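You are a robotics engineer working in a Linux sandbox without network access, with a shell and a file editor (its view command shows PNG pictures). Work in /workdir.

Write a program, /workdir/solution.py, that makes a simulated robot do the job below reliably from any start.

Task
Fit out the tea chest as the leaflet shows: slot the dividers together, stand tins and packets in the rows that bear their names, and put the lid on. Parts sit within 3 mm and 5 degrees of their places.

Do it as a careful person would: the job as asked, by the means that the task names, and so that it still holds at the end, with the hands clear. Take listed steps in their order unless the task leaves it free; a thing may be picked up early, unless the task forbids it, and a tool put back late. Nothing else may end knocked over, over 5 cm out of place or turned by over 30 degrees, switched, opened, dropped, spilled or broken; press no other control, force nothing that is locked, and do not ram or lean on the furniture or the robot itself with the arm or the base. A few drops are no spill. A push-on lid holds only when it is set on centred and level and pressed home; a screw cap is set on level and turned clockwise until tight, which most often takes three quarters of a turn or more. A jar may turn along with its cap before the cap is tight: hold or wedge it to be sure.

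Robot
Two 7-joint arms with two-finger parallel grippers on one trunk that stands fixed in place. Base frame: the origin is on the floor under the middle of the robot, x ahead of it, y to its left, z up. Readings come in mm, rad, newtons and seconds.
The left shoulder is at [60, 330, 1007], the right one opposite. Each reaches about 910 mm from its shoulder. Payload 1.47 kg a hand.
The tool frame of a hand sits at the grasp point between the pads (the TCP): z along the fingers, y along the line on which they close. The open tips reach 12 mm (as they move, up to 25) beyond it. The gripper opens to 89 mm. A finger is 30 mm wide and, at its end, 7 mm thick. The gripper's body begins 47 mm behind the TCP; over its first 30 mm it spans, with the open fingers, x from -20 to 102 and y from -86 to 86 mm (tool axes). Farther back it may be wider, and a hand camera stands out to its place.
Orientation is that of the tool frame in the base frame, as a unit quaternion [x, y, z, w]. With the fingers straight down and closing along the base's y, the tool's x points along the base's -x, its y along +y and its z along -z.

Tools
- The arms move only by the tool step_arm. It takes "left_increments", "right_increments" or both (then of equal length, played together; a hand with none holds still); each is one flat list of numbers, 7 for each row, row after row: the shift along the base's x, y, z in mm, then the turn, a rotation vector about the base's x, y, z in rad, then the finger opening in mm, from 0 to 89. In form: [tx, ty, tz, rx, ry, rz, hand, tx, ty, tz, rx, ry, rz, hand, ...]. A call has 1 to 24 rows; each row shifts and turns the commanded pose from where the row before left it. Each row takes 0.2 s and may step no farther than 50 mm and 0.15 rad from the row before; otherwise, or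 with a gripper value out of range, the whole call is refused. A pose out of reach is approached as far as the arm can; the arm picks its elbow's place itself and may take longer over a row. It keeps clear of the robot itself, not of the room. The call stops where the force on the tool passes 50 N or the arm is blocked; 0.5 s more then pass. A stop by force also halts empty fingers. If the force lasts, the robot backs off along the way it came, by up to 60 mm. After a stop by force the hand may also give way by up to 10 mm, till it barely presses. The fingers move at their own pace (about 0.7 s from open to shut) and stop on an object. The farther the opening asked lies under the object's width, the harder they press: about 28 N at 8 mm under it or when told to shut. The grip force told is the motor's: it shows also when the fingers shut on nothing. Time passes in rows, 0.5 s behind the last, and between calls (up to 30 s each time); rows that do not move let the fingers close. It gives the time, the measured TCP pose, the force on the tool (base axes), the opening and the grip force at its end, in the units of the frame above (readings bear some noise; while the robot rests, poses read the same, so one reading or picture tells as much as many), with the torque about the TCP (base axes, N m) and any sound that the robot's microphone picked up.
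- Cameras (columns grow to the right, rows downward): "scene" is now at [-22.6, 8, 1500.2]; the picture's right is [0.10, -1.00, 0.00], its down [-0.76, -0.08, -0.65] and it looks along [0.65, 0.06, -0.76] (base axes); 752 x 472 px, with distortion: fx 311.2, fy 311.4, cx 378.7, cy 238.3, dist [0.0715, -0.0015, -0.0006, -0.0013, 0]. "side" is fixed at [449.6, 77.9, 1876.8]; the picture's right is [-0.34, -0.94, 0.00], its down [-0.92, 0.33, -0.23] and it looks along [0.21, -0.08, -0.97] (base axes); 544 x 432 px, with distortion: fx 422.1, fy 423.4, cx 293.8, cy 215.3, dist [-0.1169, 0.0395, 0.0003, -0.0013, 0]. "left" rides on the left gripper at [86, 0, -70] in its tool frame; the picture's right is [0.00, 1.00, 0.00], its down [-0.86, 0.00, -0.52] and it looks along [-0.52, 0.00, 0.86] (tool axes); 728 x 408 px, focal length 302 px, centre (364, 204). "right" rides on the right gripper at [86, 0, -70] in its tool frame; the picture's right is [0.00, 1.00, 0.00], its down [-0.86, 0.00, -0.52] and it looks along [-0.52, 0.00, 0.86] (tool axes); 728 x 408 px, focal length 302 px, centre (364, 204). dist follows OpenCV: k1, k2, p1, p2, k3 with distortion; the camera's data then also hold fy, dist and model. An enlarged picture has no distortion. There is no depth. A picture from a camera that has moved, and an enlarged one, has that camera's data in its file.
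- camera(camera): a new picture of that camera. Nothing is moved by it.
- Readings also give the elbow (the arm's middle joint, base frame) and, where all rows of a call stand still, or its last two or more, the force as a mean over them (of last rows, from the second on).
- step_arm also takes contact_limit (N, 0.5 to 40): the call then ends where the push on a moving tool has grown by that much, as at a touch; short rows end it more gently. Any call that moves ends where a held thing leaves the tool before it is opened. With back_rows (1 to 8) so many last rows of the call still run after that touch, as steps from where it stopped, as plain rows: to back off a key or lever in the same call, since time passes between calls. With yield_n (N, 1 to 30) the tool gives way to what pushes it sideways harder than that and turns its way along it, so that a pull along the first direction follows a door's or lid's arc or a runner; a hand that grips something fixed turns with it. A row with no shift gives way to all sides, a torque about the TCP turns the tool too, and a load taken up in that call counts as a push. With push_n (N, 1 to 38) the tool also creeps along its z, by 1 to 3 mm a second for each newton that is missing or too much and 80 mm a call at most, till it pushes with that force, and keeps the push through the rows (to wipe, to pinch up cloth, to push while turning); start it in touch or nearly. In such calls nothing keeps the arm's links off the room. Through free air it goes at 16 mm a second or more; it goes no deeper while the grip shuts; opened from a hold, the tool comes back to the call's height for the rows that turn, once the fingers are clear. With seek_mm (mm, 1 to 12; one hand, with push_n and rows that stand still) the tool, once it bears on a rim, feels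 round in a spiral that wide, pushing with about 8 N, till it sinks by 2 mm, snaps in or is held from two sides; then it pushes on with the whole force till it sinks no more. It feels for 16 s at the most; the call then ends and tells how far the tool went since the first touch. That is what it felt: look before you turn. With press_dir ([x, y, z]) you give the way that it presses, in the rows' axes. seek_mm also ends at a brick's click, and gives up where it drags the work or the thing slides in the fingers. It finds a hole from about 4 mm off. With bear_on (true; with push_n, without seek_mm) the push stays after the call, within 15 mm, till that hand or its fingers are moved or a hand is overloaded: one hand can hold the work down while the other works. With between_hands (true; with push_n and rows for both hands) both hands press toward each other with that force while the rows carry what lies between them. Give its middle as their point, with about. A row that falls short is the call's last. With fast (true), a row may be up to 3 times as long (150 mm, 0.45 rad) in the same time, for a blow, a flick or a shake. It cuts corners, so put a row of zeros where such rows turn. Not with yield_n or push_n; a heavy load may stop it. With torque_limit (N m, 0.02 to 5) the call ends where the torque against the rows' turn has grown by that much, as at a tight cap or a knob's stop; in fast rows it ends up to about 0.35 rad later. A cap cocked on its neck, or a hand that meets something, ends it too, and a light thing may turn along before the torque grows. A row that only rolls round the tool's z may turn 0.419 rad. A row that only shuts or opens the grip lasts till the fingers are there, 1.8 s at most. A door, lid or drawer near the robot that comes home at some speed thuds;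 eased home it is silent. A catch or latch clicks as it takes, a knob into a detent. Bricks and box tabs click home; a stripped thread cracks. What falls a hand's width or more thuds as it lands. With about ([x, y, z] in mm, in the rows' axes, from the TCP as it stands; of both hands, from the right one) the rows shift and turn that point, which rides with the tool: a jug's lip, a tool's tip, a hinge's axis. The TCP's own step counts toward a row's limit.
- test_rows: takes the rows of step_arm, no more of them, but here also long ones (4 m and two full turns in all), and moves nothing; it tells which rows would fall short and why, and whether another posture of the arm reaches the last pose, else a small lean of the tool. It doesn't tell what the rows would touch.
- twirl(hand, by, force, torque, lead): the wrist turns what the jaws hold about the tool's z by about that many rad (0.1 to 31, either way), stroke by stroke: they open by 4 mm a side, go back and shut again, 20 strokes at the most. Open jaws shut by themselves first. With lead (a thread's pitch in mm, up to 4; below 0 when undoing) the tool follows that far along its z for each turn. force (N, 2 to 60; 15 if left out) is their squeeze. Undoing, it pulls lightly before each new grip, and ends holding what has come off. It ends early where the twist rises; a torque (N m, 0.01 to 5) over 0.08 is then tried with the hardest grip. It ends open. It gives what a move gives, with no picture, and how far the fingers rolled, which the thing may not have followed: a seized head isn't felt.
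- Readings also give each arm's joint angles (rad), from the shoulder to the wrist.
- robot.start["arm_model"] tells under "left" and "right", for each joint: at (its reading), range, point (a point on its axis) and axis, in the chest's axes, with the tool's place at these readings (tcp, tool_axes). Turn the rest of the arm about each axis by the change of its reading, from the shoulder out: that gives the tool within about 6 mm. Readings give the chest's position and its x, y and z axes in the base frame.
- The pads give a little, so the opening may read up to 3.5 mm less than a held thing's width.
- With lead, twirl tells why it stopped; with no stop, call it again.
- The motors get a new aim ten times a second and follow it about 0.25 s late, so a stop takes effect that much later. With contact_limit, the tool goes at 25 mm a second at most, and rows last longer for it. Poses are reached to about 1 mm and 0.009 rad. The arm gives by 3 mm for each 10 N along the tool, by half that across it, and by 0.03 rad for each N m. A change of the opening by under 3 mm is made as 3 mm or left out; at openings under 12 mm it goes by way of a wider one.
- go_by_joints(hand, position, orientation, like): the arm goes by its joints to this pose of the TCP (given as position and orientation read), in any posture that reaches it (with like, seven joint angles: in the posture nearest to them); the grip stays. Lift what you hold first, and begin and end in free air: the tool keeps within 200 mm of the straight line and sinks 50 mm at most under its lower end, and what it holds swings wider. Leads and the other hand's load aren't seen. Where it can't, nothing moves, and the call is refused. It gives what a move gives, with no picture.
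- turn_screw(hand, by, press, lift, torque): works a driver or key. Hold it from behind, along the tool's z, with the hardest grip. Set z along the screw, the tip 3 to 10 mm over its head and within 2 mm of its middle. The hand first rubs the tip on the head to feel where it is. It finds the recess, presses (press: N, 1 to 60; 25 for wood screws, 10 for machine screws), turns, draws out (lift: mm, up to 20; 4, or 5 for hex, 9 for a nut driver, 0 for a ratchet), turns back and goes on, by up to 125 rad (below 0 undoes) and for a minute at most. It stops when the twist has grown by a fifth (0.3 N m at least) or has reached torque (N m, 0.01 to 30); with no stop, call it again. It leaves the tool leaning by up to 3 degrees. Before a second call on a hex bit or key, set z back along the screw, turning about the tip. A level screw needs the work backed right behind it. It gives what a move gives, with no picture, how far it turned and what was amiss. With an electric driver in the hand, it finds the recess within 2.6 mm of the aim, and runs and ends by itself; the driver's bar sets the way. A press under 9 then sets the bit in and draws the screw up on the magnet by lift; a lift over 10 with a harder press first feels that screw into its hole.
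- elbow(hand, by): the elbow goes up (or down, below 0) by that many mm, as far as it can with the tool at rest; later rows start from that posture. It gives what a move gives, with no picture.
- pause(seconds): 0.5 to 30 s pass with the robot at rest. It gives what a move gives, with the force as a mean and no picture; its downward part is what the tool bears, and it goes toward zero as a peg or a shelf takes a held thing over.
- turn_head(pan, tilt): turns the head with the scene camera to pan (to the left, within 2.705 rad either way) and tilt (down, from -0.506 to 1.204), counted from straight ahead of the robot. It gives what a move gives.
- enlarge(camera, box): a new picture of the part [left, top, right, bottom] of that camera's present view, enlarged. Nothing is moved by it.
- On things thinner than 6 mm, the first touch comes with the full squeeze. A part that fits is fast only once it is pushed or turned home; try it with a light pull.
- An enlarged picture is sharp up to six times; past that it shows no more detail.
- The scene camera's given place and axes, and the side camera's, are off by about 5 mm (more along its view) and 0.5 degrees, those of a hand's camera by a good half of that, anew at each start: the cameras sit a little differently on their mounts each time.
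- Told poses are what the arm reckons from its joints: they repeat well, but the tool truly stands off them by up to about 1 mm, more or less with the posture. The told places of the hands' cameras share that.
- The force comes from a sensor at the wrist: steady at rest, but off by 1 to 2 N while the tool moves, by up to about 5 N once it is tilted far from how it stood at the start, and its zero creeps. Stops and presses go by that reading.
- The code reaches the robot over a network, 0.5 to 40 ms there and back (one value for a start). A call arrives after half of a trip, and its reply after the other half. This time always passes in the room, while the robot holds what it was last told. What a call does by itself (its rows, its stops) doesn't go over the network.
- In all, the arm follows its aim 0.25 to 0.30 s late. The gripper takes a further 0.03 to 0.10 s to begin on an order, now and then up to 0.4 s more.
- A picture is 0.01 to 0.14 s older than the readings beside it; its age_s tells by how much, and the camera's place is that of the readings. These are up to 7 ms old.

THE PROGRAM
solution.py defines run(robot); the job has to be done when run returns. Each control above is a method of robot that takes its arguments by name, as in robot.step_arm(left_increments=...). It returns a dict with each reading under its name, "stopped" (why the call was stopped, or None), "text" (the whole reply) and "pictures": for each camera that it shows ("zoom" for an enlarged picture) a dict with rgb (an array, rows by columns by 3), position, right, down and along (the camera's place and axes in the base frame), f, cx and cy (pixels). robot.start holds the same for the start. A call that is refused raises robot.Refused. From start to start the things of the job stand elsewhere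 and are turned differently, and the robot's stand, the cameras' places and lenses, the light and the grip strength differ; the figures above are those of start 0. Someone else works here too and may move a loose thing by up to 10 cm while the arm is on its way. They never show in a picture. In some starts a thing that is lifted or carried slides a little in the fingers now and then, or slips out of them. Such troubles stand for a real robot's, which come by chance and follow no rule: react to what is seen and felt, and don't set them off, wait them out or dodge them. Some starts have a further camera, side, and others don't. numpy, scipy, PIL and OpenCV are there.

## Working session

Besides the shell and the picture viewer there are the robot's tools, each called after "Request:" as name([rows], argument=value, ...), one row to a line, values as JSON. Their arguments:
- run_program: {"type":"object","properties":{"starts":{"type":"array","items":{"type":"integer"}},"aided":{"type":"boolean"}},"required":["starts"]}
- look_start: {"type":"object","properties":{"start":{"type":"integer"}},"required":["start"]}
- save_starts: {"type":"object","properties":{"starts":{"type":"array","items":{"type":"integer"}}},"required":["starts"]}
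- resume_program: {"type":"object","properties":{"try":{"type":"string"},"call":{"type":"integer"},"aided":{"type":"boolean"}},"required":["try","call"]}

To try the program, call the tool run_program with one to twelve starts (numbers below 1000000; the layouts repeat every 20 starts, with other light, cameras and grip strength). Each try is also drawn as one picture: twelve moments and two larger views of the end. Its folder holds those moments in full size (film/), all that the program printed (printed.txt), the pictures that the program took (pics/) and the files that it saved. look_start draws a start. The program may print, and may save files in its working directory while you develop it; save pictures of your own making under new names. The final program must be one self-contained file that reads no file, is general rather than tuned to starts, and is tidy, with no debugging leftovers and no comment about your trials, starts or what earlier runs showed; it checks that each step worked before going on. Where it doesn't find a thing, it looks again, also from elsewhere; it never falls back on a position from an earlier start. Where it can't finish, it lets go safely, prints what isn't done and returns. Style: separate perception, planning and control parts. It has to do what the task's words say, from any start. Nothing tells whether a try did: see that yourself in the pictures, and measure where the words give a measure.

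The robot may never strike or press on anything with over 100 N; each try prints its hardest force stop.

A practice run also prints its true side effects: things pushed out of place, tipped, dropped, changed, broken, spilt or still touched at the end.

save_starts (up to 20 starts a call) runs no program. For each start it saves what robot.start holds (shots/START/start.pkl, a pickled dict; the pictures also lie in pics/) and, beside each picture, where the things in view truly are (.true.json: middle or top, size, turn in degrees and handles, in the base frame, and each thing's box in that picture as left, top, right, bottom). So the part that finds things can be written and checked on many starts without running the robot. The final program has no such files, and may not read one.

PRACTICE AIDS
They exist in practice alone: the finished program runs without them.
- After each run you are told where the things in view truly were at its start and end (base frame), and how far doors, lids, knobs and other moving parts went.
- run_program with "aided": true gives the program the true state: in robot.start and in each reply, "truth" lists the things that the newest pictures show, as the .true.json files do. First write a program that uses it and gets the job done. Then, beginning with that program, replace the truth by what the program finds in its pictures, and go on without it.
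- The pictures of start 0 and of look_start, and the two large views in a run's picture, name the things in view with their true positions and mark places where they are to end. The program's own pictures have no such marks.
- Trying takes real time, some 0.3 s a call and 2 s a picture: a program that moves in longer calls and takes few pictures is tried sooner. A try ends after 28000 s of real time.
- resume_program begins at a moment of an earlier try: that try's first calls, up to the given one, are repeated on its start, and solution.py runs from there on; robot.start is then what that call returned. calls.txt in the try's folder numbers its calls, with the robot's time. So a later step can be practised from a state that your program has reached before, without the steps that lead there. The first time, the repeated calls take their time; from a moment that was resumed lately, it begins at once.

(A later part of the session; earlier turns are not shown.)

```bash
cd /workdir; cat src/40_world.py
```

```text
# ======================================================================================
# Perception II: finding the parts and keeping track of them
# ======================================================================================

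SEEN = 0.5                      # the least score at which a thing counts as seen
SURE = 0.6                      # the score from which no other pose is looked for


def attitude_set(shape, any_way_up):
    """Ways a shape may rest, before any turn about the vertical."""
    quarters = (0, 1, 2, 3) if any_way_up and shape is not LID else (0,)
    return [turn(k * np.pi / 2 * X) for k in quarters if not (shape in GOODS and k == 3)]


def rest_height(shape, attitude):
    return -(shape.corners @ attitude[2]).min()


def line_candidates(view, shape, floors, any_way_up):
    """Poses that lay an upper edge of the shape along a straight line of the picture."""
    found = []
    grey = cv2.cvtColor(view.rgb, cv2.COLOR_RGB2GRAY)
    lines = cv2.createLineSegmentDetector().detect(grey)[0]
    lines = np.zeros((0, 2, 2)) if lines is None else lines.reshape(-1, 2, 2) + 0.5
    for attitude, floor in itertools.product(attitude_set(shape, any_way_up), floors):
        half = abs(attitude) @ shape.half
        z = floor + rest_height(shape, attitude)
        for a, b in view.on_plane(lines, z + half[2]):
            size, along = length(b - a), unit(b - a)
            for k in (0, 1):
                if not 45 < size < 2 * half[k] + 8:
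                    continue
                R = turn((heading(along) - k * np.pi / 2) * Z) @ attitude
                play = max(half[k] - size / 2, 0)
                for slide in np.linspace(-play, play, int(play / 3) + 2):
                    for side in (-1, 1):
                        p = (a + b) / 2 + slide * along + side * half[1 - k] * np.cross(Z, along)
                        found.append(((p[0], p[1], z), R))
    return found


def colour_candidates(view, shape, floors, any_way_up, known):
    """Poses that put the shape on patches of its colour which no known thing explains."""
    width, height = view.size
    taken = np.isfinite(view.depth_map([t.solid for t in known if t.shape in GOODS]))
    free = np.float32(view.mask(shape.colour) & ~taken[:height, :width])
    scale = view.f / length(view.on_plane(view.size / 2, floors[0]) - view.pose.p)
    step = max(2, int(6 * scale))
    dense = cv2.blur(free, (5 * step, 5 * step))[::step, ::step]
    pixels = np.argwhere(dense > 0.4)[:, ::-1] * step + 0.5
    found = []
    for attitude in attitude_set(shape, any_way_up):
        standing = abs(attitude[2, 2]) > 0.5
        yaws = range(0, (1 if shape.is_round else 90) if standing else 360, 18 if standing else 30)
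        turns = [turn(yaw * DEG * Z) @ attitude for yaw in yaws]
        for floor in floors:
            found += itertools.product(view.on_plane(pixels, floor + rest_height(shape, attitude)), turns)
    return found


def best_apart(p, R, scores, count, apart):
    """The best poses, no two of them nearer than a distance unless turned otherwise."""
    chosen = []
    for i in np.argsort(-scores)[:60 * count]:
        if all(length(p[i] - p[k]) > apart or R[i][:, 2] @ R[k][:, 2] < 0.7 for k in chosen):
            chosen.append(i)
    return [Pose(p[i], R[i]) for i in chosen[:count]]


def find_chest(view):
    """The chest, from the four colour strips in a line on its front wall; or None."""
    strips = []
    for colour in (shape.colour for shape in GOODS):
        count, labels = cv2.connectedComponents(np.uint8(view.mask(colour)))
        for label in range(1, count):
            pixels = np.argwhere(labels == label)[:, ::-1] + 0.5
            if len(pixels) >= 12:
                thin, wide = np.sqrt(np.linalg.eigvalsh(np.cov(pixels.T)) + 0.05)
                if wide > 3 * thin and wide > 3:
                    strips.append((colour, pixels.mean(0), wide * np.sqrt(12)))
    best, best_score = None, SEEN
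    for (colour, a, size), (other, b, _) in itertools.permutations(strips, 2):
        if colour == other or not 0.9 < length(b - a) / size < 1.7:
            continue
        for apart in (2, 3):
            for _, c, _ in strips:
                if length(a + apart * (b - a) - c) < 0.2 * size:
                    chest, score = chest_at_strips(view, a, c, apart)
                    if score > best_score:
                        best, best_score = chest, score
    return best


def chest_at_strips(view, first, later, apart):
    """The best chest for two strips that lie so many rows apart, and its score."""
    eye = view.pose.p
    a, b = view.on_plane(np.array([first, later]), eye[2] - 1) - eye
    a, b = eye + np.array([a, b]) * apart * CELL / length(b - a)
    R = turn((heading(a - b) - np.pi / 2) * Z)
    scorer, results = Scorer([view], CHEST, []), []
    for row in ROWS[:len(ROWS) - apart]:
        chest = Thing(CHEST, Pose(a - R @ (STRIP[0], row, RIM), R))
        guess = Guess(chest, (2, 2, 12), (0, 0, 1), axes_from(a - eye, X))
        guess.sigma[3:] = 0.5 * DEG
        search(scorer, guess, draws=300)
        results.append((chest, scorer.of(chest.pose)))
    chest, score = max(results, key=lambda result: result[1])
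    return Thing(CHEST, level_pose(chest.pose.p, heading(chest.pose.x))), score


def read_word(view, thing):
    """Turn a tin's or packet's frame about its axis so that the word on top runs along -y."""
    top = thing.pose @ Pose(thing.shape.half[2] * Z)
    ticks = np.linspace(18, -18, 73)
    x, y = np.meshgrid(ticks, ticks, indexing="ij")
    pixels = view.project(top(np.stack([x, y, 0 * x], -1)))
    if not view.inside(pixels).all() or angle(top.z, view.pose.p - top.p) > 60 * DEG:
        return
    face = view.sample(view.image, pixels)
    ink = np.linalg.norm(face - np.median(face, (0, 1)), axis=2) * (np.hypot(x, y) < 17.5)
    word = np.zeros((60, 260), np.uint8)
    cv2.putText(word, thing.shape.name.split()[0].upper(), (8, 50), cv2.FONT_HERSHEY_SIMPLEX, 1.8, 255, 8)
    left, upper, width, height = cv2.boundingRect(word)
    word = word[upper:upper + height, left:left + width]
    inked = np.argwhere(ink > 0.5 * np.percentile(ink, 97)) - 36.0
    spread, directions = np.linalg.eigh(inked.T @ inked / len(inked))
    if spread[1] < 3 * spread[0]:
        return
    size = np.clip(np.rint(np.sqrt(spread[::-1]) * (3.5, 3.3)), 4, 72).astype(int)
    word = np.float32(cv2.resize(word, tuple(size), interpolation=cv2.INTER_AREA))
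    slant = np.degrees(np.arctan2(*directions[:, 1]))
    matches = {}
    for degrees in (slant + half + fine for half in (0, 180) for fine in range(-6, 7, 2)):
        upright = cv2.warpAffine(np.float32(ink), cv2.getRotationMatrix2D((36, 36), degrees, 1), (73, 73))
        matches[degrees] = cv2.matchTemplate(upright, word, cv2.TM_CCOEFF_NORMED).max()
    degrees = max(matches, key=matches.get)
    if not thing.shape.is_round:
        degrees = 90 * round(degrees / 90)
    thing.pose = thing.pose.turned(-degrees * DEG * thing.pose.z)


class World:
    """What is known of the chest and the parts round it."""

    def __init__(self, chest):
        self.chest, self.things, self.rows = chest, [chest], None
        self.table = chest.pose.p[2]

    def besides(self, thing):
        return [other for other in self.things if other is not thing]

    def of_kind(self, shape):
        return [thing for thing in self.things if thing.shape is shape]

    def missing(self):
        return [shape for shape, count in KIT.items() for _ in range(count - len(self.of_kind(shape)))]

    def in_chest(self, thing):
        return bool((abs(self.chest.pose.local(thing.pose.p)[:2]) < OUTER).all())

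    def score(self, views, thing):
        return Scorer(views, thing.shape, self.besides(thing)).of(thing.pose)

    def shows(self, views, thing):
        """The share of a thing's edge points that these views can show, summed over them."""
        scorer = Scorer(views, thing.shape, self.besides(thing))
        return scorer.sums(thing.pose.p[None], thing.pose.R[None], 1.0)[1, 0] / min(300, len(thing.shape.points))

    def register(self, view, spread):
        """Move a view's camera so that it sees the chest where it is known to be, if it sees it."""
        seen, others = Thing(CHEST, self.chest.pose), self.besides(self.chest)
        guess, scorer = Guess(seen, spread, (0, 0, spread / 9)), Scorer([view], CHEST, others)
        search(scorer, guess, draws=int(300 * spread))
        fit([view], [guess], others + [seen])
        if scorer.of(seen.pose) < SEEN:
            return False
        view.move_to(self.chest.pose @ seen.pose.inverse() @ view.pose)
        return True

    def calibrate(self, views):
        """Place the chest on the table and correct the cameras' mounts. Gives the views used."""
        self.chest.pose.p[2] = self.table
        used = [view for view in views if self.register(view, 11) or self.register(view, 22)]
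        for view in used:
            view.slack.sigma = Slack(0.35, 0.04).sigma
        mounts = list({id(view.mount): view.mount for view in used}.values())
        fit(used, [Guess(self.chest, (20, 20, 0.05), (0, 0, 3))], [self.chest], mounts,
            (1.5, 1.5, 1.2, 1, 0.8, 0.6, 0.6))
        for mount in mounts:
            self.balance(mount, [view for view in used if view.mount is mount])
        return used

    def balance(self, mount, views):
        """Undo a camera's colour cast, by the board round the chest."""
        outline = rectangle(*np.add(OUTER, 14))
        ring = np.concatenate([np.linspace(a, b, 30) for a, b in zip(outline, np.roll(outline, 1, 0))])
        points, seen = self.chest.pose(np.column_stack([ring, np.zeros(len(ring))])), []
        for view in views:
            pixels, eye = view.project(points), view.pose.p
            clear = ray_entry(eye, points - eye, [self.chest.solid] + view.robot_solids) > 1
            seen += list(view.sample(view.image, pixels[None])[0, clear & view.inside(pixels)] + 1)
        if len(seen) > 20:
            tint = np.median([colour / colour[1] for colour in seen], 0)
            mount.gains = np.float32(np.clip(BOARD_TINT / tint, 0.75, 1.3))

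    def read_rows(self, view):
        """Which goods each row is marked for."""
        along = np.linspace(-0.8, 0.8, 9) * STRIP[1]
        pixels = view.project(self.chest.pose([[(STRIP[0], y + d, RIM) for d in along] for y in ROWS]))
        share = {shape: view.sample(np.float32(view.mask(shape.colour)), pixels).mean(1) for shape in GOODS}
        self.rows = max(itertools.permutations(GOODS),
                        key=lambda order: sum(share[shape][i] for i, shape in enumerate(order)))

    def level(self, thing):
        """Set a thing that nearly stands on the table or in the chest exactly so. Tells if it does."""
        pose, floor = thing.pose, self.table
        if thing.shape in KIT and self.in_chest(thing):
            floor = self.chest.pose.p[2] + (LEDGE if thing.shape is LID else FLOOR)
        z = floor + rest_height(thing.shape, np.eye(3))
        if abs(pose.p[2] - z) > 2.5 or (1 - pose.z[2] ** 2) * thing.shape.radius ** 2 > 4 or pose.z[2] < 0:
            return False
        thing.pose = level_pose((*pose.p[:2], z), heading(pose.x))
        return True

    def resting_guess(self, thing, shift, turning):
        """A guess for a thing that is not held: level things only slide and turn."""
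        if thing.shape in DIVIDERS and self.in_chest(thing):
            return Guess(thing, (0.4, 0.6, shift), (2, turning, 0.3), thing.pose.R)
        if not self.level(thing):
            return self.free_guess(thing, shift, turning)
        if thing.shape is LID and self.in_chest(thing):
            return Guess(thing, shift, 0.7)
        return Guess(thing, (shift, shift, 0.3), (0, 0, 0 if thing.shape.is_round else turning))

    @staticmethod
    def free_guess(thing, shift, turning):
        own = (3 * turning if thing.shape in DIVIDERS else turning, turning,
               0 if thing.shape.is_round else turning)
        return Guess(thing, shift, own, thing.pose.R)

    def chest_guess(self, shift, turning, without=None):
        contents = [t for t in self.besides(without) if t.shape in KIT and self.in_chest(t) and not t.held]
        guess = Guess(self.chest, (shift, shift, 0.5), (0, 0, turning), riders=contents)
        guess.prior = guess.prior + (self.table - guess.prior.p[2]) * Z
        guess.value[2] = self.chest.pose.p[2] - self.table
        return guess

    def track(self, views, guess, anchored=False):
        """Find a thing near its known pose; where it is not seen the pose stays as it was.

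        Anchored, the chest is fitted along with it, so the two agree closely.
        """
        thing = guess.thing
        scorer = Scorer(views, thing.shape, self.besides(thing))
        guesses = [guess, self.chest_guess(1, 0.2, thing)] if anchored else [guess]
        unknowns = guesses + [view.slack for view in views]
        things = self.things + [thing] * (thing not in self.things)
        before = [unknown.value for unknown in unknowns]
        best, best_score = before, 0.0
        for searching in (False, True):
            if searching:
                search(scorer, guess, draws=600 if thing.shape in GOODS else 1500)
            fit(views, guesses, things)
            if thing.shape in DIVIDERS and slide_along(scorer, guess):
                fit(views, guesses, things)
            score = scorer.of(thing.pose)
            if score > best_score + 0.02:
                best, best_score = [unknown.value for unknown in unknowns], score
            for unknown, value in zip(unknowns, before):
                unknown.set(value)
        for unknown, value in zip(unknowns, best if best_score >= SEEN else before):
            unknown.set(value)
        return best_score

    def track_chest(self, views):
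        """Follow the chest, and with it what stands in it. Tells whether it was seen."""
        return any(self.track(views, self.chest_guess(shift, shift / 3)) >= SEEN for shift in (1.5, 7))

    def overlaps(self, thing):
        """Whether a thing would take up the room of a known one."""
        return any((a.distance(b.pose(b.shape.core)) < -0.5).mean() > 0.06
                   for other in self.besides(thing) if other.shape is not HOLDER
                   for a, b in ((other, thing), (thing, other)))

    def candidates(self, views, shape, any_way_up, count):
        """Likely poses of a shape anywhere in these views, best first."""
        floors = [self.table]
        if any_way_up:
            floors += [self.table + 18, self.table + RIM + 2] + [self.table + 52] * (shape not in DIVIDERS)
        found = []
        for view in views:
            found += (colour_candidates(view, shape, floors, any_way_up, self.things) if shape in GOODS
                      else line_candidates(view, shape, floors, any_way_up))
        if not found:
            return []
        p, R = map(np.array, zip(*found))
        scores = Scorer(views, shape, self.things)(p, R, 4.0, 120)
        return best_apart(p, R, scores, count, 14 if shape in DIVIDERS else 22)

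    def find_standing(self, views, shape):
        """Add the missing things of a kind that stand upright on the table."""
        wanted = self.missing().count(shape)
        rated = []
        for pose in self.candidates(views, shape, False, 2 * wanted + 3) if wanted else []:
            thing = Thing(shape, pose)
            guess = self.resting_guess(thing, 3.5, 7 if shape in GOODS else 0.8)
            guess.sigma[2] = 1e-6
            rated.append((self.track(views, guess), thing))
        for score, thing in sorted(rated, key=lambda pair: -pair[0]):
            if score > SEEN and shape in self.missing() and not self.overlaps(thing):
                self.things.append(thing)

    def add_holders(self):
        """The blocks between which the dividers stand at first."""
        for thing in [t for t in self.things if t.shape in DIVIDERS and not self.in_chest(t)]:
            x = thing.shape.half[0] - 27
            self.things += [Thing(HOLDER, thing.pose @ Pose((side * x, 0, -9))) for side in (-1, 1)]
```

```bash
cd /workdir; cat src/50_planning.py src/60_control.py
```

```text
# ======================================================================================
# Planning: places, reach, grasps and ways
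# ======================================================================================

REACH = 640.0                   # the longest span from shoulder to wrist that is planned for
DOWN = np.diag([1.0, -1.0, -1.0])


class Place:
    """Where the leaflet puts a part, in the chest's frame."""

    def __init__(self, shape, position, yaw=0.0):
        self.shape, self.local = shape, level_pose(position, yaw)

    def goals(self, chest):
        """The poses that fill the place, each with what it costs: words should face the front."""
        step = 180 if self.shape not in GOODS else 15 if self.shape.is_round else 90
        return [(self.pose(chest) @ level_pose((0, 0, 0), degrees * DEG),
                 40.0 * (self.shape in GOODS and degrees != 0)) for degrees in range(0, 360, step)]

    def pose(self, chest):
        return chest.pose @ self.local

    def nearest_goal(self, chest, pose):
        return min((goal for goal, _ in self.goals(chest)), key=lambda goal: length(pose.turn_to(goal)))

    def misfit(self, chest, thing):
        """How far a thing is from this place, as a share of what is allowed."""
        goal = self.nearest_goal(chest, thing.pose)
        turned = angle(goal.z, thing.pose.z) if self.shape.is_round else length(goal.turn_to(thing.pose))
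        return max(length(thing.pose.p - goal.p) / 3, turned / (5 * DEG))


def leaflet(rows):
    """The places in the order in which they are filled."""
    middle = FLOOR + LONG.half[2]
    places = [Place(LONG, (x, 0, middle), np.pi / 2) for x in (-CELL / 2, CELL / 2)]
    places += [Place(SHORT, (0, y, middle)) for y in (-CELL, 0, CELL)]
    places += [Place(shape, (x, ROWS[rows.index(shape)], FLOOR + shape.half[2]))
               for shape in GOODS for x in (CELL, 0, -CELL)]
    return places + [Place(LID, (0, 0, LEDGE))]


def tool_axes(azimuth, lean=0.0, roll=0.0):
    """Fingers down, camera toward an azimuth; leant toward that, then rolled about it (degrees)."""
    return turn(azimuth * DEG * Z) @ turn(roll * DEG * X) @ turn(-lean * DEG * Y) @ DOWN


def bearing(side, tool):
    return heading(tool.p - SHOULDER[side])


def swing_and_azimuth(tool, near):
    """A tool's tilt as a rotation vector, and the azimuth of its camera nearest to a given one."""
    swing = unit(np.cross(-Z, tool.z)) * angle(-Z, tool.z)
    return swing, near + (heading(turn(-swing) @ tool.x) - near + np.pi) % (2 * np.pi) - np.pi


def in_reach(side, tool):
    offset = tool.p - SHOULDER[side]
    along = offset @ tool.z
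    if np.hypot(along - 246.8, length(offset - along * tool.z) - 76) > REACH:
        return False
    ahead = bearing(side, tool)
    swing, azimuth = swing_and_azimuth(tool, ahead)
    return length(swing) < 56 * DEG and abs(azimuth - ahead) < 150 * DEG


def between(side, start, end, pace, azimuth=None):
    """Poses from start to end, at most a pace apart; the wrist turns within its range."""
    swing_a, azimuth_a = swing_and_azimuth(start, bearing(side, start) if azimuth is None else azimuth)
    swing_b, azimuth_b = swing_and_azimuth(end, bearing(side, end))
    turning = np.hypot(length(swing_b - swing_a), azimuth_b - azimuth_a)
    count = int(np.ceil(max(length(end.p - start.p) / pace, turning / min(0.13, pace / 100), 1e-3)))
    return [Pose(start.p + share * (end.p - start.p), turn(swing_a + share * (swing_b - swing_a))
                 @ turn((azimuth_a + share * (azimuth_b - azimuth_a)) * Z) @ DOWN)
            for share in np.arange(1, count + 1) / count]


@functools.lru_cache(maxsize=None)
def hand_points(opening):
    return np.concatenate([box_surface(box, 7 if box[1, 2] > -20 else 18)[0]
                           for box in hand_blocks(opening)])


def clearance(points, things, table):
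    """The least distance from some points to the table and these things."""
    least = points[:, 2].min() - table
    for thing in things:
        corners = thing.corners
        near = ((points > corners.min(0) - 15) & (points < corners.max(0) + 15)).all(1)
        if near.any():
            least = min(least, thing.distance(points[near]).min())
    return least


class Grasp:
    """A way to hold a thing: the tool in the thing's frame as it closes, and once it holds it."""

    def __init__(self, closing, openings, cost, holding=None):
        self.closing, self.openings, self.cost = closing, openings, cost
        self.holding = holding or closing


def tool_at(tip, axes, opening):
    return Pose(np.asarray(tip) - fingertip(opening) * axes[:, 2], axes)


@functools.lru_cache(maxsize=None)
def goods_grasps(shape):
    """Across the top, with the fingers' lowest corners above the dividers once it is in its cell."""
    width, lowest = 2 * shape.half[0], 2 * LONG.half[2] + 2.5 - shape.half[2]
    grasps = []
    for azimuth in range(-180, 180, 15 if shape.is_round else 90):
        for lean in range(-54, 55, 3):
            axes = tool_axes(azimuth, lean)
            uphill = axes[:, 0] * np.sign(lean)
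            tip = lowest * Z + 15 * uphill[2] * Z + min(abs(lean) / 3, 5) * uphill * (1, 1, 0)
            cost = abs(lean - 6) + 8 * (lean < 0) + abs(azimuth) / 6
            grasps.append(Grasp(tool_at(tip, axes, width), (width + 17, width + 11, width + 6), cost))
    return grasps


@functools.lru_cache(maxsize=None)
def divider_grasps(shape):
    """A pinch at the middle of the upper edge. Rolled, it tips the divider in its holders."""
    top, thickness = shape.half[2], 2 * shape.half[1]
    grasps = []
    for azimuth, lean, roll in itertools.product((0, 180), (15, 10, 0, 25), range(-40, 41, 2)):
        axes, depth = tool_axes(azimuth, lean, roll), 12 - min(abs(roll) / 10, 3)
        facing_sign = np.sign(axes[1, 2]) or 1.0
        tipped = turn(facing_sign * min(abs(roll), 11) * DEG * X)
        foot = np.array([0, 0.6 * facing_sign * (roll != 0), -top])
        near = foot + tipped @ (0, -facing_sign * thickness / 2, 2 * top - depth)
        far = foot + tipped @ (0, facing_sign * thickness / 2, 2 * top)
        tip = near + axes[:, 1] * ((far - near) @ axes[:, 1]) / 2
        holding = tool_at((0, 0, top - depth), tool_axes(azimuth, lean), thickness)
        grasps.append(Grasp(tool_at(tip, axes, thickness), (22, 18, 14), abs(roll) + abs(lean - 14) / 2, holding))
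    return grasps


@functools.lru_cache(maxsize=None)
def lid_grasps(_):
    """By the head of the knob."""
    return [Grasp(tool_at((KNOB[0] - 12) * Z, tool_axes(azimuth, lean), 2 * KNOB[1]), (54,), abs(lean - 10))
            for azimuth in range(-180, 180, 30) for lean in range(-20, 31, 5)]


def grasps_of(shape):
    return (goods_grasps if shape in GOODS else divider_grasps if shape in DIVIDERS else lid_grasps)(shape)


def grip_width(shape):
    return 2 * (KNOB[1] if shape is LID else shape.half[1])


class Transfer:
    """A planned move of a thing: which arm, how it holds it, and where it leaves it."""

    def __init__(self, thing, side, grasp, opening, goal, cost):
        self.thing, self.side, self.grasp, self.opening = thing, side, grasp, opening
        self.goal, self.cost = goal, cost

    @property
    def tool(self):
        return self.thing.pose @ self.grasp.closing


def hover_over(thing, tool, opening):
    """The tool raised, and drawn back as it points, till the fingers are over the thing."""
    way = unit(Z - (thing.shape in DIVIDERS) * tool.z * 3)
    lowest = tool(hand_points(opening))[:, 2].min()
    return tool + way * (thing.corners[:, 2].max() + 8 - lowest) / way[2]


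def free_opening(world, thing, side, grasp):
    """The widest opening with which the hand gets round a thing untouched, or None."""
    tool, others = thing.pose @ grasp.closing, world.besides(thing)
    for opening in grasp.openings:
        hover = hover_over(thing, tool, opening)
        poses = [tool.toward(hover, share) for share in (0, 0.5, 1)]
        if in_reach(side, hover) and all(
                clearance(pose(hand_points(opening)), others, world.table) > 2 for pose in poses):
            return opening
    return None


def plan_transfer(world, thing, goals, sides=tuple(SIDES)):
    """The best way to bring a thing to one of the goals (pose, cost), or None."""
    options = []
    for grasp, side in itertools.product(grasps_of(thing.shape), sides):
        tool = thing.pose @ grasp.closing
        if in_reach(side, tool):
            cost = grasp.cost + abs(swing_and_azimuth(tool, bearing(side, tool))[1] - bearing(side, tool)) * 2
            cost += 20 * (side != ("right" if thing.shape in GOODS else "left"))
            options += [(cost + extra, side, grasp, goal) for goal, extra in goals]
    openings, others = {}, world.besides(thing)
    for cost, side, grasp, goal in sorted(options, key=lambda option: option[0]):
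        tool = goal @ grasp.holding
        if openings.get((side, grasp), 0) is None or not (in_reach(side, tool) and in_reach(side, tool + 60 * Z)):
            continue
        if (side, grasp) not in openings:
            openings[side, grasp] = free_opening(world, thing, side, grasp)
        if openings[side, grasp] and clearance(tool(hand_points(grasp.openings[-1])), others, world.table) > 1.5:
            return Transfer(thing, side, grasp, openings[side, grasp], goal, cost)
    return None


def way_over(side, start, end, points, things, table, margin):
    """Corners of a way up, across and down that keeps points of the tool frame clear."""
    lowest = min(start.p[2], end.p[2])
    for height in np.arange(lowest, lowest + 240, 4):
        corners = [pose + max(height - pose.p[2], 0) * Z for pose in (start, end)]
        poses = [corners[0], *between(side, *corners, 14)[:-1]]
        if all(clearance(pose(points), things, table) > margin for pose in poses):
            break
    return [*corners, end]

# ======================================================================================
# Control: the arms and the cameras
# ======================================================================================

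class Trouble(Exception):
    """A step did not go as planned; the scene has to be looked at anew."""


class Arm:
    """One arm, with the thing that it holds."""

    def __init__(self, rig, side):
        self.rig, self.side = rig, side
        self.aim = min(self.opening, 88.0)
        self.load = self.in_hand = None
        self.zero = np.zeros(3)         # the force reading with nothing touched
        self.lead = np.zeros(3)         # how far nudges have put the aim ahead of the tool
        self.home = Pose((430, 420 * SIDES[side], 1000), tool_axes(0, 10))

    def reading(self, name):
        return self.rig.readings[f"{self.side}_{name}"]

    @property
    def pose(self):
        return Pose(self.reading("position"), Rotation.from_quat(self.reading("orientation")).as_matrix())

    @property
    def opening(self):
        return float(self.reading("opening"))

    @property
    def force(self):
        return np.array(self.reading("wrist_force")) - self.zero

    @property
    def solids(self):
        return arm_solids(self.side, self.pose, self.opening, np.array(self.reading("elbow")))

    def tare(self):
        self.zero = np.array(self.reading("wrist_force"))

    def take(self, thing, in_hand):
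        self.load, self.in_hand = thing, in_hand
        thing.pose, thing.held = self.pose @ in_hand, True

    def forget_load(self):
        if self.load:
            self.load.held, self.load = False, None

    def tool_for(self, pose):
        """The tool's pose that puts the held thing at this pose."""
        return pose @ self.in_hand.inverse()

    def send(self, steps, touch=None):
        """Play steps (shift, turn). With touch (N), stop at a touch and return whether one came."""
        limit = {} if touch is None else {"contact_limit": touch}
        for first in range(0, len(steps), 24):
            rows = [float(v) for step in steps[first:first + 24] for v in (*step, self.aim)]
            stopped = self.rig.call("step_arm", **{f"{self.side}_increments": rows}, **limit)["stopped"]
            if self.load:
                self.load.pose = self.pose @ self.in_hand
                if self.opening < grip_width(self.load.shape) - 4 or "left the tool" in (stopped or ""):
                    name = self.load.shape.name
                    self.forget_load()
                    raise Trouble(f"the {name} slipped out of the fingers")
            if stopped and touch is None:
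                raise Trouble(f"the {self.side} arm stopped: {stopped}")
            if stopped:
                return True
        return False

    def move(self, *corners, pace=40.0, touch=None):
        """Go through these poses in straight lines, pausing at each."""
        here, steps = self.pose, []
        azimuth = bearing(self.side, here) + SIDES[self.side] * self.reading("joint angles")[6]
        for corner in corners:
            if steps and length(corner.p - here.p) < 0.5 and length(here.turn_to(corner)) < 0.005:
                continue
            steps += [np.zeros(6)] * bool(steps)
            for pose in between(self.side, here, corner, pace, azimuth):
                steps.append(np.r_[pose.p - here.p, here.turn_to(pose)])
                here = pose
            azimuth = None
        steps[0][:3] -= self.lead
        self.lead = np.zeros(3)
        touched = self.send(steps, touch)
        if not touched and length(self.pose.p - here.p) > 12:
            raise Trouble(f"the {self.side} arm fell short")
        return touched

    def settle(self, target, tries=3):
        """Correct the last bit, which the joints' friction holds back."""
        for _ in range(tries):
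            if length(self.pose.p - target.p) < 0.7 and length(self.pose.turn_to(target)) < 0.007:
                break
            self.move(target, pace=10)

    def nudge(self, shift, turning=(0, 0, 0), rows=1):
        """Shift and turn the arm's aim, wherever the tool itself stands."""
        aim = self.pose.p + self.lead + shift
        self.send([np.r_[shift, turning] / rows] * rows)
        self.lead = aim - self.pose.p

    def touch_down(self, depth):
        """Lower the tool till it bears lightly on something, and tell whether it does."""
        self.tare()
        lowest = self.pose + -depth * Z
        for _ in range(4):
            self.move(lowest, pace=2.5, touch=5)
            self.nudge(-2 * Z)
            if self.force[2] > 2:
                return True
        return False

    def grip(self, opening):
        self.aim = float(np.clip(opening, 0, 88))
        self.send([np.zeros(6)])

    def let_go(self, opening):
        self.forget_load()
        self.grip(opening)

    def unfold(self):
        """Go home, into the posture that the work is planned for."""
        try:
            self.rig.call("go_by_joints", hand=self.side, position=self.home.p.tolist(),
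                          orientation=Rotation.from_matrix(self.home.R).as_quat().tolist(),
                          like=[0.0, -0.4, 0.0, 2.3, 0.0, 0.9, 0.0])
        except self.rig.robot.Refused:
            pass
        if length(self.pose.p - self.home.p) > 20 or length(self.pose.turn_to(self.home)) > 0.1:
            self.move(self.home)


class Rig:
    """The robot: its latest readings, its arms and its cameras."""

    def __init__(self, robot):
        self.robot, self.readings = robot, dict(robot.start)
        self.arms = {side: Arm(self, side) for side in SIDES}
        self.mounts = {"scene": Mount((5, 5, 10), 0.6), **{side: Mount((3, 3, 6), 0.35) for side in SIDES}}
        self.head = None

    def call(self, name, **arguments):
        reply = getattr(self.robot, name)(**arguments)
        self.readings.update(reply)
        return reply

    def as_view(self, camera, picture):
        return View(picture, self.mounts[camera], [s for arm in self.arms.values() for s in arm.solids])

    def turn_head(self, pan, tilt):
        self.call("turn_head", pan=pan, tilt=tilt)
        self.head = self.as_view("scene", self.call("camera", camera="scene")["pictures"]["scene"])

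    def view(self, side):
        return self.as_view(side, self.call("camera", camera=side)["pictures"][side])

    def enlarge(self, camera, low, high, size):
        """A view that takes in these pixels of a camera's picture, as large as is sharp."""
        half = size * np.clip(((high - low) / size).max(), 1 / 6, 1) / 2
        middle = np.clip((low + high) / 2, half, size - half)
        box = [int(round(v)) for v in (*(middle - half), *(middle + half))]
        return self.as_view(camera, self.call("enlarge", camera=camera, box=box)["pictures"]["zoom"])

    def zoom(self, camera, points):
        """A view that takes in these points."""
        if camera == "scene":
            pixels, size = self.head.project(points), self.head.size
        else:
            seen, size = (self.arms[camera].pose @ EYE).local(points), np.array([728, 408])
            pixels = size / 2 + 302 * seen[:, :2] / np.maximum(seen[:, 2:], 1)
        return self.enlarge(camera, pixels.min(0) - 6, pixels.max(0) + 6, size)
```

```bash
cd /workdir; cat src/65_lookout.py src/70_skills.py src/80_job.py
```

```text
# ======================================================================================
# Looking: which pictures to take, to keep the world up to date
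# ======================================================================================

class Lookout:
    def __init__(self, rig):
        self.rig, self.world = rig, None

    def find_chest(self):
        for pan, tilt in ((0.0, 0.8), (0.4, 0.8), (-0.4, 0.8), (0.0, 1.1), (0.0, 0.5)):
            self.rig.turn_head(pan, tilt)
            size = self.rig.head.size
            for share in (0.25, 0.15):
                chest = find_chest(self.rig.enlarge("scene", size * (0.5 - share), size * (0.5 + share), size))
                if chest:
                    return chest
        raise Trouble("the chest was not found")

    def feel_table(self, arm):
        """The height of the table, from a light touch on the floor of the chest."""
        chest, start = self.world.chest.pose, arm.pose
        arm.aim = 0.0
        arm.move(tool_at(chest.p + (FLOOR + 22) * Z, tool_axes(0), 0))
        if arm.touch_down(42):
            self.world.table = arm.pose((0, 0, fingertip(arm.opening)))[2] - FLOOR
        arm.move(start)

    def begin(self):
        """Find the chest, and bring all cameras to agree on where it is."""
        for _ in range(3):
            self.world = World(self.find_chest())
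            chest = self.world.chest
            views = [self.rig.zoom("scene", chest.corners)]
            for side, sign in SIDES.items():
                arm = self.rig.arms[side]
                arm.move(Pose(chest.pose.p + (-30, 10 * sign, 172), tool_axes(0, 15)))
                views.append(self.rig.view(side))
                if side == "left":
                    self.feel_table(arm)
                arm.move(Pose(chest.pose.p + (-50, 75 * sign, 155), tool_axes(-83 * sign, 25)))
                views.append(self.rig.view(side))
                arm.move(arm.home)
            if len({id(view.mount) for view in self.world.calibrate(views)}) == len(self.rig.mounts):
                self.world.read_rows(views[0])
                return
        raise Trouble("the cameras do not agree on the chest")

    def tiles(self, middles):
        """Scene views of patches of the table, given by their middles from the chest's."""
        patch = np.array(list(itertools.product((-130, 180), (-165, 165), (0, 50))))
        return [self.rig.zoom("scene", self.world.chest.pose.p + (*middle, 0) + patch) for middle in middles]

    def survey(self):
        """Check every known part against new pictures, and look for those that are missing."""
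        world = self.world
        views = self.tiles([(0, 0), (0, 300), (0, -300)])
        if not world.track_chest(views):
            world.chest.pose = self.find_chest().pose
            views = self.tiles([(0, 0), (0, 300), (0, -300)])
            world.track_chest(views)
        for thing in [t for t in world.things if t.shape in KIT and not t.seated]:
            known = thing.pose
            if world.shows(views, thing) > 0.2 and world.track(views, world.resting_guess(thing, 2, 1)) < SEEN:
                world.things.remove(thing)
            elif length(thing.pose.p - known.p) < 1.6 and length(known.turn_to(thing.pose)) < 2 * DEG:
                thing.pose = known
        for shape in KIT:
            world.find_standing(views, shape)

    def look_at(self, arm, thing):
        """Make sure of a resting thing with the hand's camera."""
        world, views = self.world, [self.rig.view(arm.side)]
        inside = world.in_chest(thing) and world.track_chest(views)
        turning = 3 if thing.shape in GOODS else 0.7
        if world.track(views, world.resting_guess(thing, 2, turning), inside) < SEEN:
            raise Trouble(f"the {thing.shape.name} is not where it was")

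    def views_of_work(self, arm, thing, helper=None):
        """The thing and the chest from the hand, and for large things from afar as well."""
        world, views = self.world, [self.rig.view(arm.side)]
        seen = world.track_chest(views)
        for camera in ("scene", helper.side) if helper else ():
            view = self.rig.zoom(camera, np.concatenate([thing.corners, world.chest.corners]))
            if world.register(view, 2.5):
                view.slack.sigma = Slack(1.2, 0.08).sigma
                views.append(view)
        if not seen and len(views) == 1:
            raise Trouble("the chest is not where it was")
        return views

    def measure_load(self, arm, helper=None):
        """Measure how the held thing sits in the fingers, and where the chest is from it."""
        thing, tool = arm.load, arm.pose
        views = self.views_of_work(arm, thing, helper)
        askew = 1.5 if thing.shape is LID else 0.7
        for scale in (1, 3):
            guess = Guess(thing, scale * np.array([2, 0.4, 2]), scale * np.array([askew, 3, askew]),
                          tool.R, tool((0, 0, 18)))
            if self.world.track(views, guess, anchored=True) >= SEEN:
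                arm.take(thing, tool.inverse() @ thing.pose)
                return
        raise Trouble(f"the {thing.shape.name} is not seen in the hand")

    def check_placed(self, arm, thing, helper=None):
        views = self.views_of_work(arm, thing, helper)
        if self.world.track(views, self.world.resting_guess(thing, 1.5, 1.5), anchored=True) < SEEN:
            raise Trouble(f"the {thing.shape.name} is not where it was let go")

    def check_lid(self, arm, lid, helper):
        """The lid hides the chest, but it sinks to the ledge only where the chest is under it."""
        views = [self.rig.view(arm.side), *(self.rig.zoom(camera, lid.corners) for camera in ("scene", helper.side))]
        for view in views[1:]:
            view.slack.sigma = Slack(1.2, 0.08).sigma
        seat = lid.pose
        if self.world.track(views, Guess(lid, 2, 0.7)) < SEEN:
            raise Trouble("the lid is not where it was let go")
        if self.world.level(lid):
            lid.pose, lid.seated = seat, True

# ======================================================================================
# Skills: taking, carrying and placing
# ======================================================================================

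class Hands:
    def __init__(self, rig, lookout):
        self.rig, self.lookout, self.world = rig, lookout, lookout.world

    def travel(self, arm, end):
        """Go up, across and down to a pose, clear of all things."""
        points, margin, pace = hand_points(round(max(arm.aim, arm.opening))), 14, 45
        if arm.load:
            points = np.concatenate([points, arm.in_hand(arm.load.shape.points[:500])])
            margin, pace = 9 + 6 * (arm.load.shape is LONG), 25
        things = self.world.besides(arm.load)
        arm.move(*way_over(arm.side, arm.pose, end, points, things, self.world.table, margin), pace=pace)

    def park(self, arm):
        if length(arm.pose.p - arm.home.p) > 5:
            lifted = arm.pose + max(0, self.world.table + 130 - arm.pose.p[2]) * Z
            arm.move(lifted, arm.home)

    def post_helper(self, arm):
        """Set the other hand where its camera sees the chest from the side."""
        helper = next(other for other in self.rig.arms.values() if other is not arm)
        sign = SIDES[helper.side]
        post = Pose(self.world.chest.pose.p + (-30, 290 * sign, 190), tool_axes(90 * sign, -20))
        if length(helper.pose.p - post.p) > 15:
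            helper.aim = 88.0
            self.travel(helper, post)
        return helper

    def approach(self, plan):
        """Hover over a thing and look at it. Tells whether the plan still fits."""
        arm, planned = self.rig.arms[plan.side], plan.tool
        arm.aim = float(plan.opening)
        self.travel(arm, hover_over(plan.thing, planned, plan.opening))
        self.lookout.look_at(arm, plan.thing)
        return length(plan.tool.p - planned.p) < 3 and length(planned.turn_to(plan.tool)) < 5 * DEG

    def take(self, plan):
        arm, thing, tool = self.rig.arms[plan.side], plan.thing, plan.tool
        width = grip_width(thing.shape)
        hover = hover_over(thing, tool, plan.opening)
        arm.settle(hover, 1)
        if arm.move(tool, pace=5, touch=7):
            raise Trouble(f"the fingers met something at the {thing.shape.name}")
        arm.settle(tool, 1)
        arm.tare()
        arm.grip(width - 14)
        if not width - 3.5 < arm.opening < width + 6:
            arm.grip(plan.opening)
            raise Trouble(f"the fingers missed the {thing.shape.name}")
        arm.take(thing, (arm.pose.inverse() @ tool) @ plan.grasp.holding.inverse())
        if thing.shape in DIVIDERS:
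            self.draw_out(arm)

    def draw_out(self, arm):
        """Draw a divider out of its holders, giving way to them."""
        start = arm.pose.p[2]
        for _ in range(16):
            self.feel(arm, (1.5 if arm.force[2] < -1.5 else 4) * Z)
            if arm.pose.p[2] - start > 13:
                return
            if arm.force[2] < -14:
                break
        arm.nudge(-arm.lead)
        self.leave(arm, 20)
        raise Trouble("the divider is stuck")

    def stand(self, arm, place, goal):
        """Stand a tin or packet in its cell."""
        thing = arm.load
        self.travel(arm, arm.tool_for(goal) + 38 * Z)
        self.lookout.measure_load(arm)
        seat = place.nearest_goal(self.world.chest, goal)
        target = arm.tool_for(seat)
        arm.move(target + 34 * Z, target + 5 * Z, pace=12)
        arm.settle(target + 5 * Z, 2)
        arm.move(target + -3 * Z, pace=2, touch=4)
        self.leave(arm, grip_width(thing.shape) + 7)
        thing.pose = seat
        self.lookout.check_placed(arm, thing)

    def leave(self, arm, opening):
        thing = arm.load
        arm.let_go(opening)
        arm.move(hover_over(thing, arm.pose, round(opening)) + 4 * Z, pace=12)

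    @staticmethod
    def feel(arm, shift=(0, 0, 0), turning=(0, 0, 0), lean=(0, 0, 0)):
        """A small step that also gives way sideways, till the tool leans with the given force."""
        give = np.clip(0.35 * (arm.force + lean) * (1, 1, 0), -1.2, 1.2)
        arm.nudge(shift + give, turning, rows=1 + int(length(shift) / 2))

    def enter(self, arm, seat):
        """Get both ends of a divider inside the walls: dip one, lay it to its wall, then level."""
        half_length, _, half_height = arm.load.shape.half
        out = seat.x * (np.sign(arm.pose.x @ seat.x) or 1)
        corner = seat.p + half_length * out - half_height * Z
        tilt, dip = 9.5 / (2 * half_length) * np.cross(Z, out), 5.0
        entry = arm.tool_for(seat.turned(tilt, corner) + ((RIM - FLOOR - dip) * Z - 1.6 * out))
        arm.move(entry + (dip + 5) * Z, pace=8)
        arm.settle(entry + (dip + 5) * Z)
        arm.tare()
        for _ in range(3):
            arm.nudge(-(dip + 5) / 3 * Z, rows=2)
            if arm.force[2] > 2:
                return False
        lean = 2.0 * out
        for _ in range(10):
            if arm.force @ out < -1.2:
                break
            self.feel(arm, lean=lean)
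        touch = corner + (RIM - FLOOR) * Z
        for _ in range(4):
            self.feel(arm, arm.pose.turned(-tilt / 4, touch).p - arm.pose.p, -tilt / 4, lean)
            for _ in range(3):
                if arm.force @ out < -0.8 and arm.force[2] < 2:
                    break
                self.feel(arm, lean=1.5 * lean)
        arm.nudge(0.5 * (arm.force @ out) * out - 0.5 * out)
        return True

    def push_home(self, arm, seat):
        """Lower a divider to its seat, working it to and fro where its slots catch."""
        sweeps = itertools.chain(*([side * 3.5 * seat.x] * 4 for side in (-1, 1, -1, 1)))
        for _ in range(45):
            height, push = arm.load.pose.p[2] - seat.p[2], arm.force[2]
            if height < 5 and push > 8:
                return True
            if height < 5 or push < 3.5:
                self.feel(arm, -np.clip(3 - 0.4 * push, 1.2, 3) * Z)
                continue
            lean = next(sweeps, None)
            if lean is None:
                return False
            self.feel(arm, 0.3 * (push - 4.5) * Z, lean=lean * -np.sign(arm.pose.x @ seat.x))
        return False

    def slot_in(self, arm, place, goal):
        """Slot a divider into the chest."""
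        thing, helper = arm.load, self.post_helper(arm)
        self.travel(arm, arm.tool_for(goal) + 46 * Z)
        for _ in range(4):
            self.lookout.measure_load(arm, helper)
            seat = place.nearest_goal(self.world.chest, goal)
            if self.enter(arm, seat) and self.push_home(arm, seat):
                self.leave(arm, 20)
                thing.pose = seat
                self.lookout.check_placed(arm, thing, helper)
                return
            arm.move(arm.pose + (seat.p[2] + 46 - thing.pose.p[2]) * Z, pace=6)
        raise Trouble(f"the {thing.shape.name} does not go in")

    def cover(self, arm, place, goal):
        """Put the lid on and press it home."""
        thing, helper = arm.load, self.post_helper(arm)
        self.travel(arm, arm.tool_for(goal) + 56 * Z)
        for _ in range(4):
            for height in (30, 24):
                self.lookout.measure_load(arm, helper)
                seat = place.nearest_goal(self.world.chest, goal)
                target = arm.tool_for(seat)
                arm.move(target + max(thing.pose.p[2] - seat.p[2], height) * Z, target + height * Z, pace=8)
            arm.settle(target + height * Z)
            arm.tare()
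            for _ in range(20):
                self.feel(arm, -(3 if arm.force[2] < 3 else 2) * Z)
                if arm.force[2] > 14:
                    break
            if thing.pose.p[2] - seat.p[2] < 2.5:
                self.leave(arm, 54)
                thing.pose = seat
                self.lookout.check_lid(arm, thing, helper)
                return
            arm.move(arm.pose + (seat.p[2] + 32 - thing.pose.p[2]) * Z, pace=6)
        raise Trouble("the lid does not go on")

    def put_down(self, arm, origin):
        """Get rid of a held thing safely: back where it was, or a divider right where it is."""
        shape = arm.load.shape
        if shape not in DIVIDERS:
            self.travel(arm, arm.tool_for(origin) + 20 * Z)
        arm.touch_down(arm.load.corners[:, 2].min() - self.world.table + 8)
        self.leave(arm, grip_width(shape) + 10)

# ======================================================================================
# The job
# ======================================================================================

GOOD_ENOUGH = 0.72              # the share of the allowed error up to which a part is left be


class Job:
    def __init__(self, robot):
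        self.rig = Rig(robot)
        self.lookout = Lookout(self.rig)
        self.world = self.hands = self.origin = None
        self.places = []

    def occupant(self, place):
        return next((thing for thing in self.world.of_kind(place.shape)
                     if place.misfit(self.world.chest, thing) < GOOD_ENOUGH), None)

    def open_places(self):
        return [place for place in self.places if not self.occupant(place)]

    def begin(self):
        for arm in self.rig.arms.values():
            arm.unfold()
        self.lookout.begin()
        self.world, self.hands = self.lookout.world, Hands(self.rig, self.lookout)
        self.places = leaflet(self.world.rows)
        self.lookout.survey()
        self.world.add_holders()
        self.read_words()

    def read_words(self):
        pass

    def step_back(self):
        """Empty the hands, take them out of the way and look at everything."""
        for arm in self.rig.arms.values():
            if arm.load:
                self.hands.put_down(arm, self.origin)
            self.hands.park(arm)
            arm.unfold()
        self.lookout.survey()

    def choose(self, place):
        """The best transfer of a loose thing to a place."""
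        chest = self.world.chest
        placed = [self.occupant(other) for other in self.places]
        loose = [thing for thing in self.world.of_kind(place.shape) if thing not in placed]
        plans = [plan_transfer(self.world, thing, place.goals(chest)) for thing in loose]
        plans = [plan for plan in plans if plan]
        if not plans:
            raise Trouble(f"no {place.shape.name} is at hand")
        return min(plans, key=lambda plan: plan.cost + length(plan.thing.pose.p - plan.goal.p) / 30)

    def fill(self, place):
        for _ in range(3):
            if self.occupant(place):
                return
            plan = self.choose(place)
            for arm in self.rig.arms.values():
                if arm.side != plan.side and place.shape not in DIVIDERS:
                    self.hands.park(arm)
            if self.hands.approach(plan):
                break
        self.origin = plan.thing.pose
        self.hands.take(plan)
        skill = (self.hands.stand if place.shape in GOODS else
                 self.hands.slot_in if place.shape in DIVIDERS else self.hands.cover)
        skill(self.rig.arms[plan.side], place, plan.goal)
        if place.shape in DIVIDERS and self.occupant(place):
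            plan.thing.pose, plan.thing.seated = place.nearest_goal(self.world.chest, plan.thing.pose), True

    def work(self):
        self.begin()
        inspected, troubles = False, 0
        while self.open_places() and troubles < 5:
            place = self.open_places()[0]
            try:
                if place.shape is LID and not inspected:
                    inspected = True
                    self.step_back()
                else:
                    inspected = inspected and place.shape is LID
                    self.fill(place)
            except Trouble as trouble:
                print(f"Looking again: {trouble}.")
                troubles += 1
                self.step_back()
        for arm in self.rig.arms.values():
            self.hands.park(arm)


def run(robot):
    job = Job(robot)
    try:
        job.work()
    except Trouble as trouble:
        print(f"Stopped: {trouble}.")
    left = [place.shape.name for place in job.open_places()] if job.places else ["everything"]
    print("Not done: " + ", ".join(left) + "." if left else "The tea chest is fitted out.")
```

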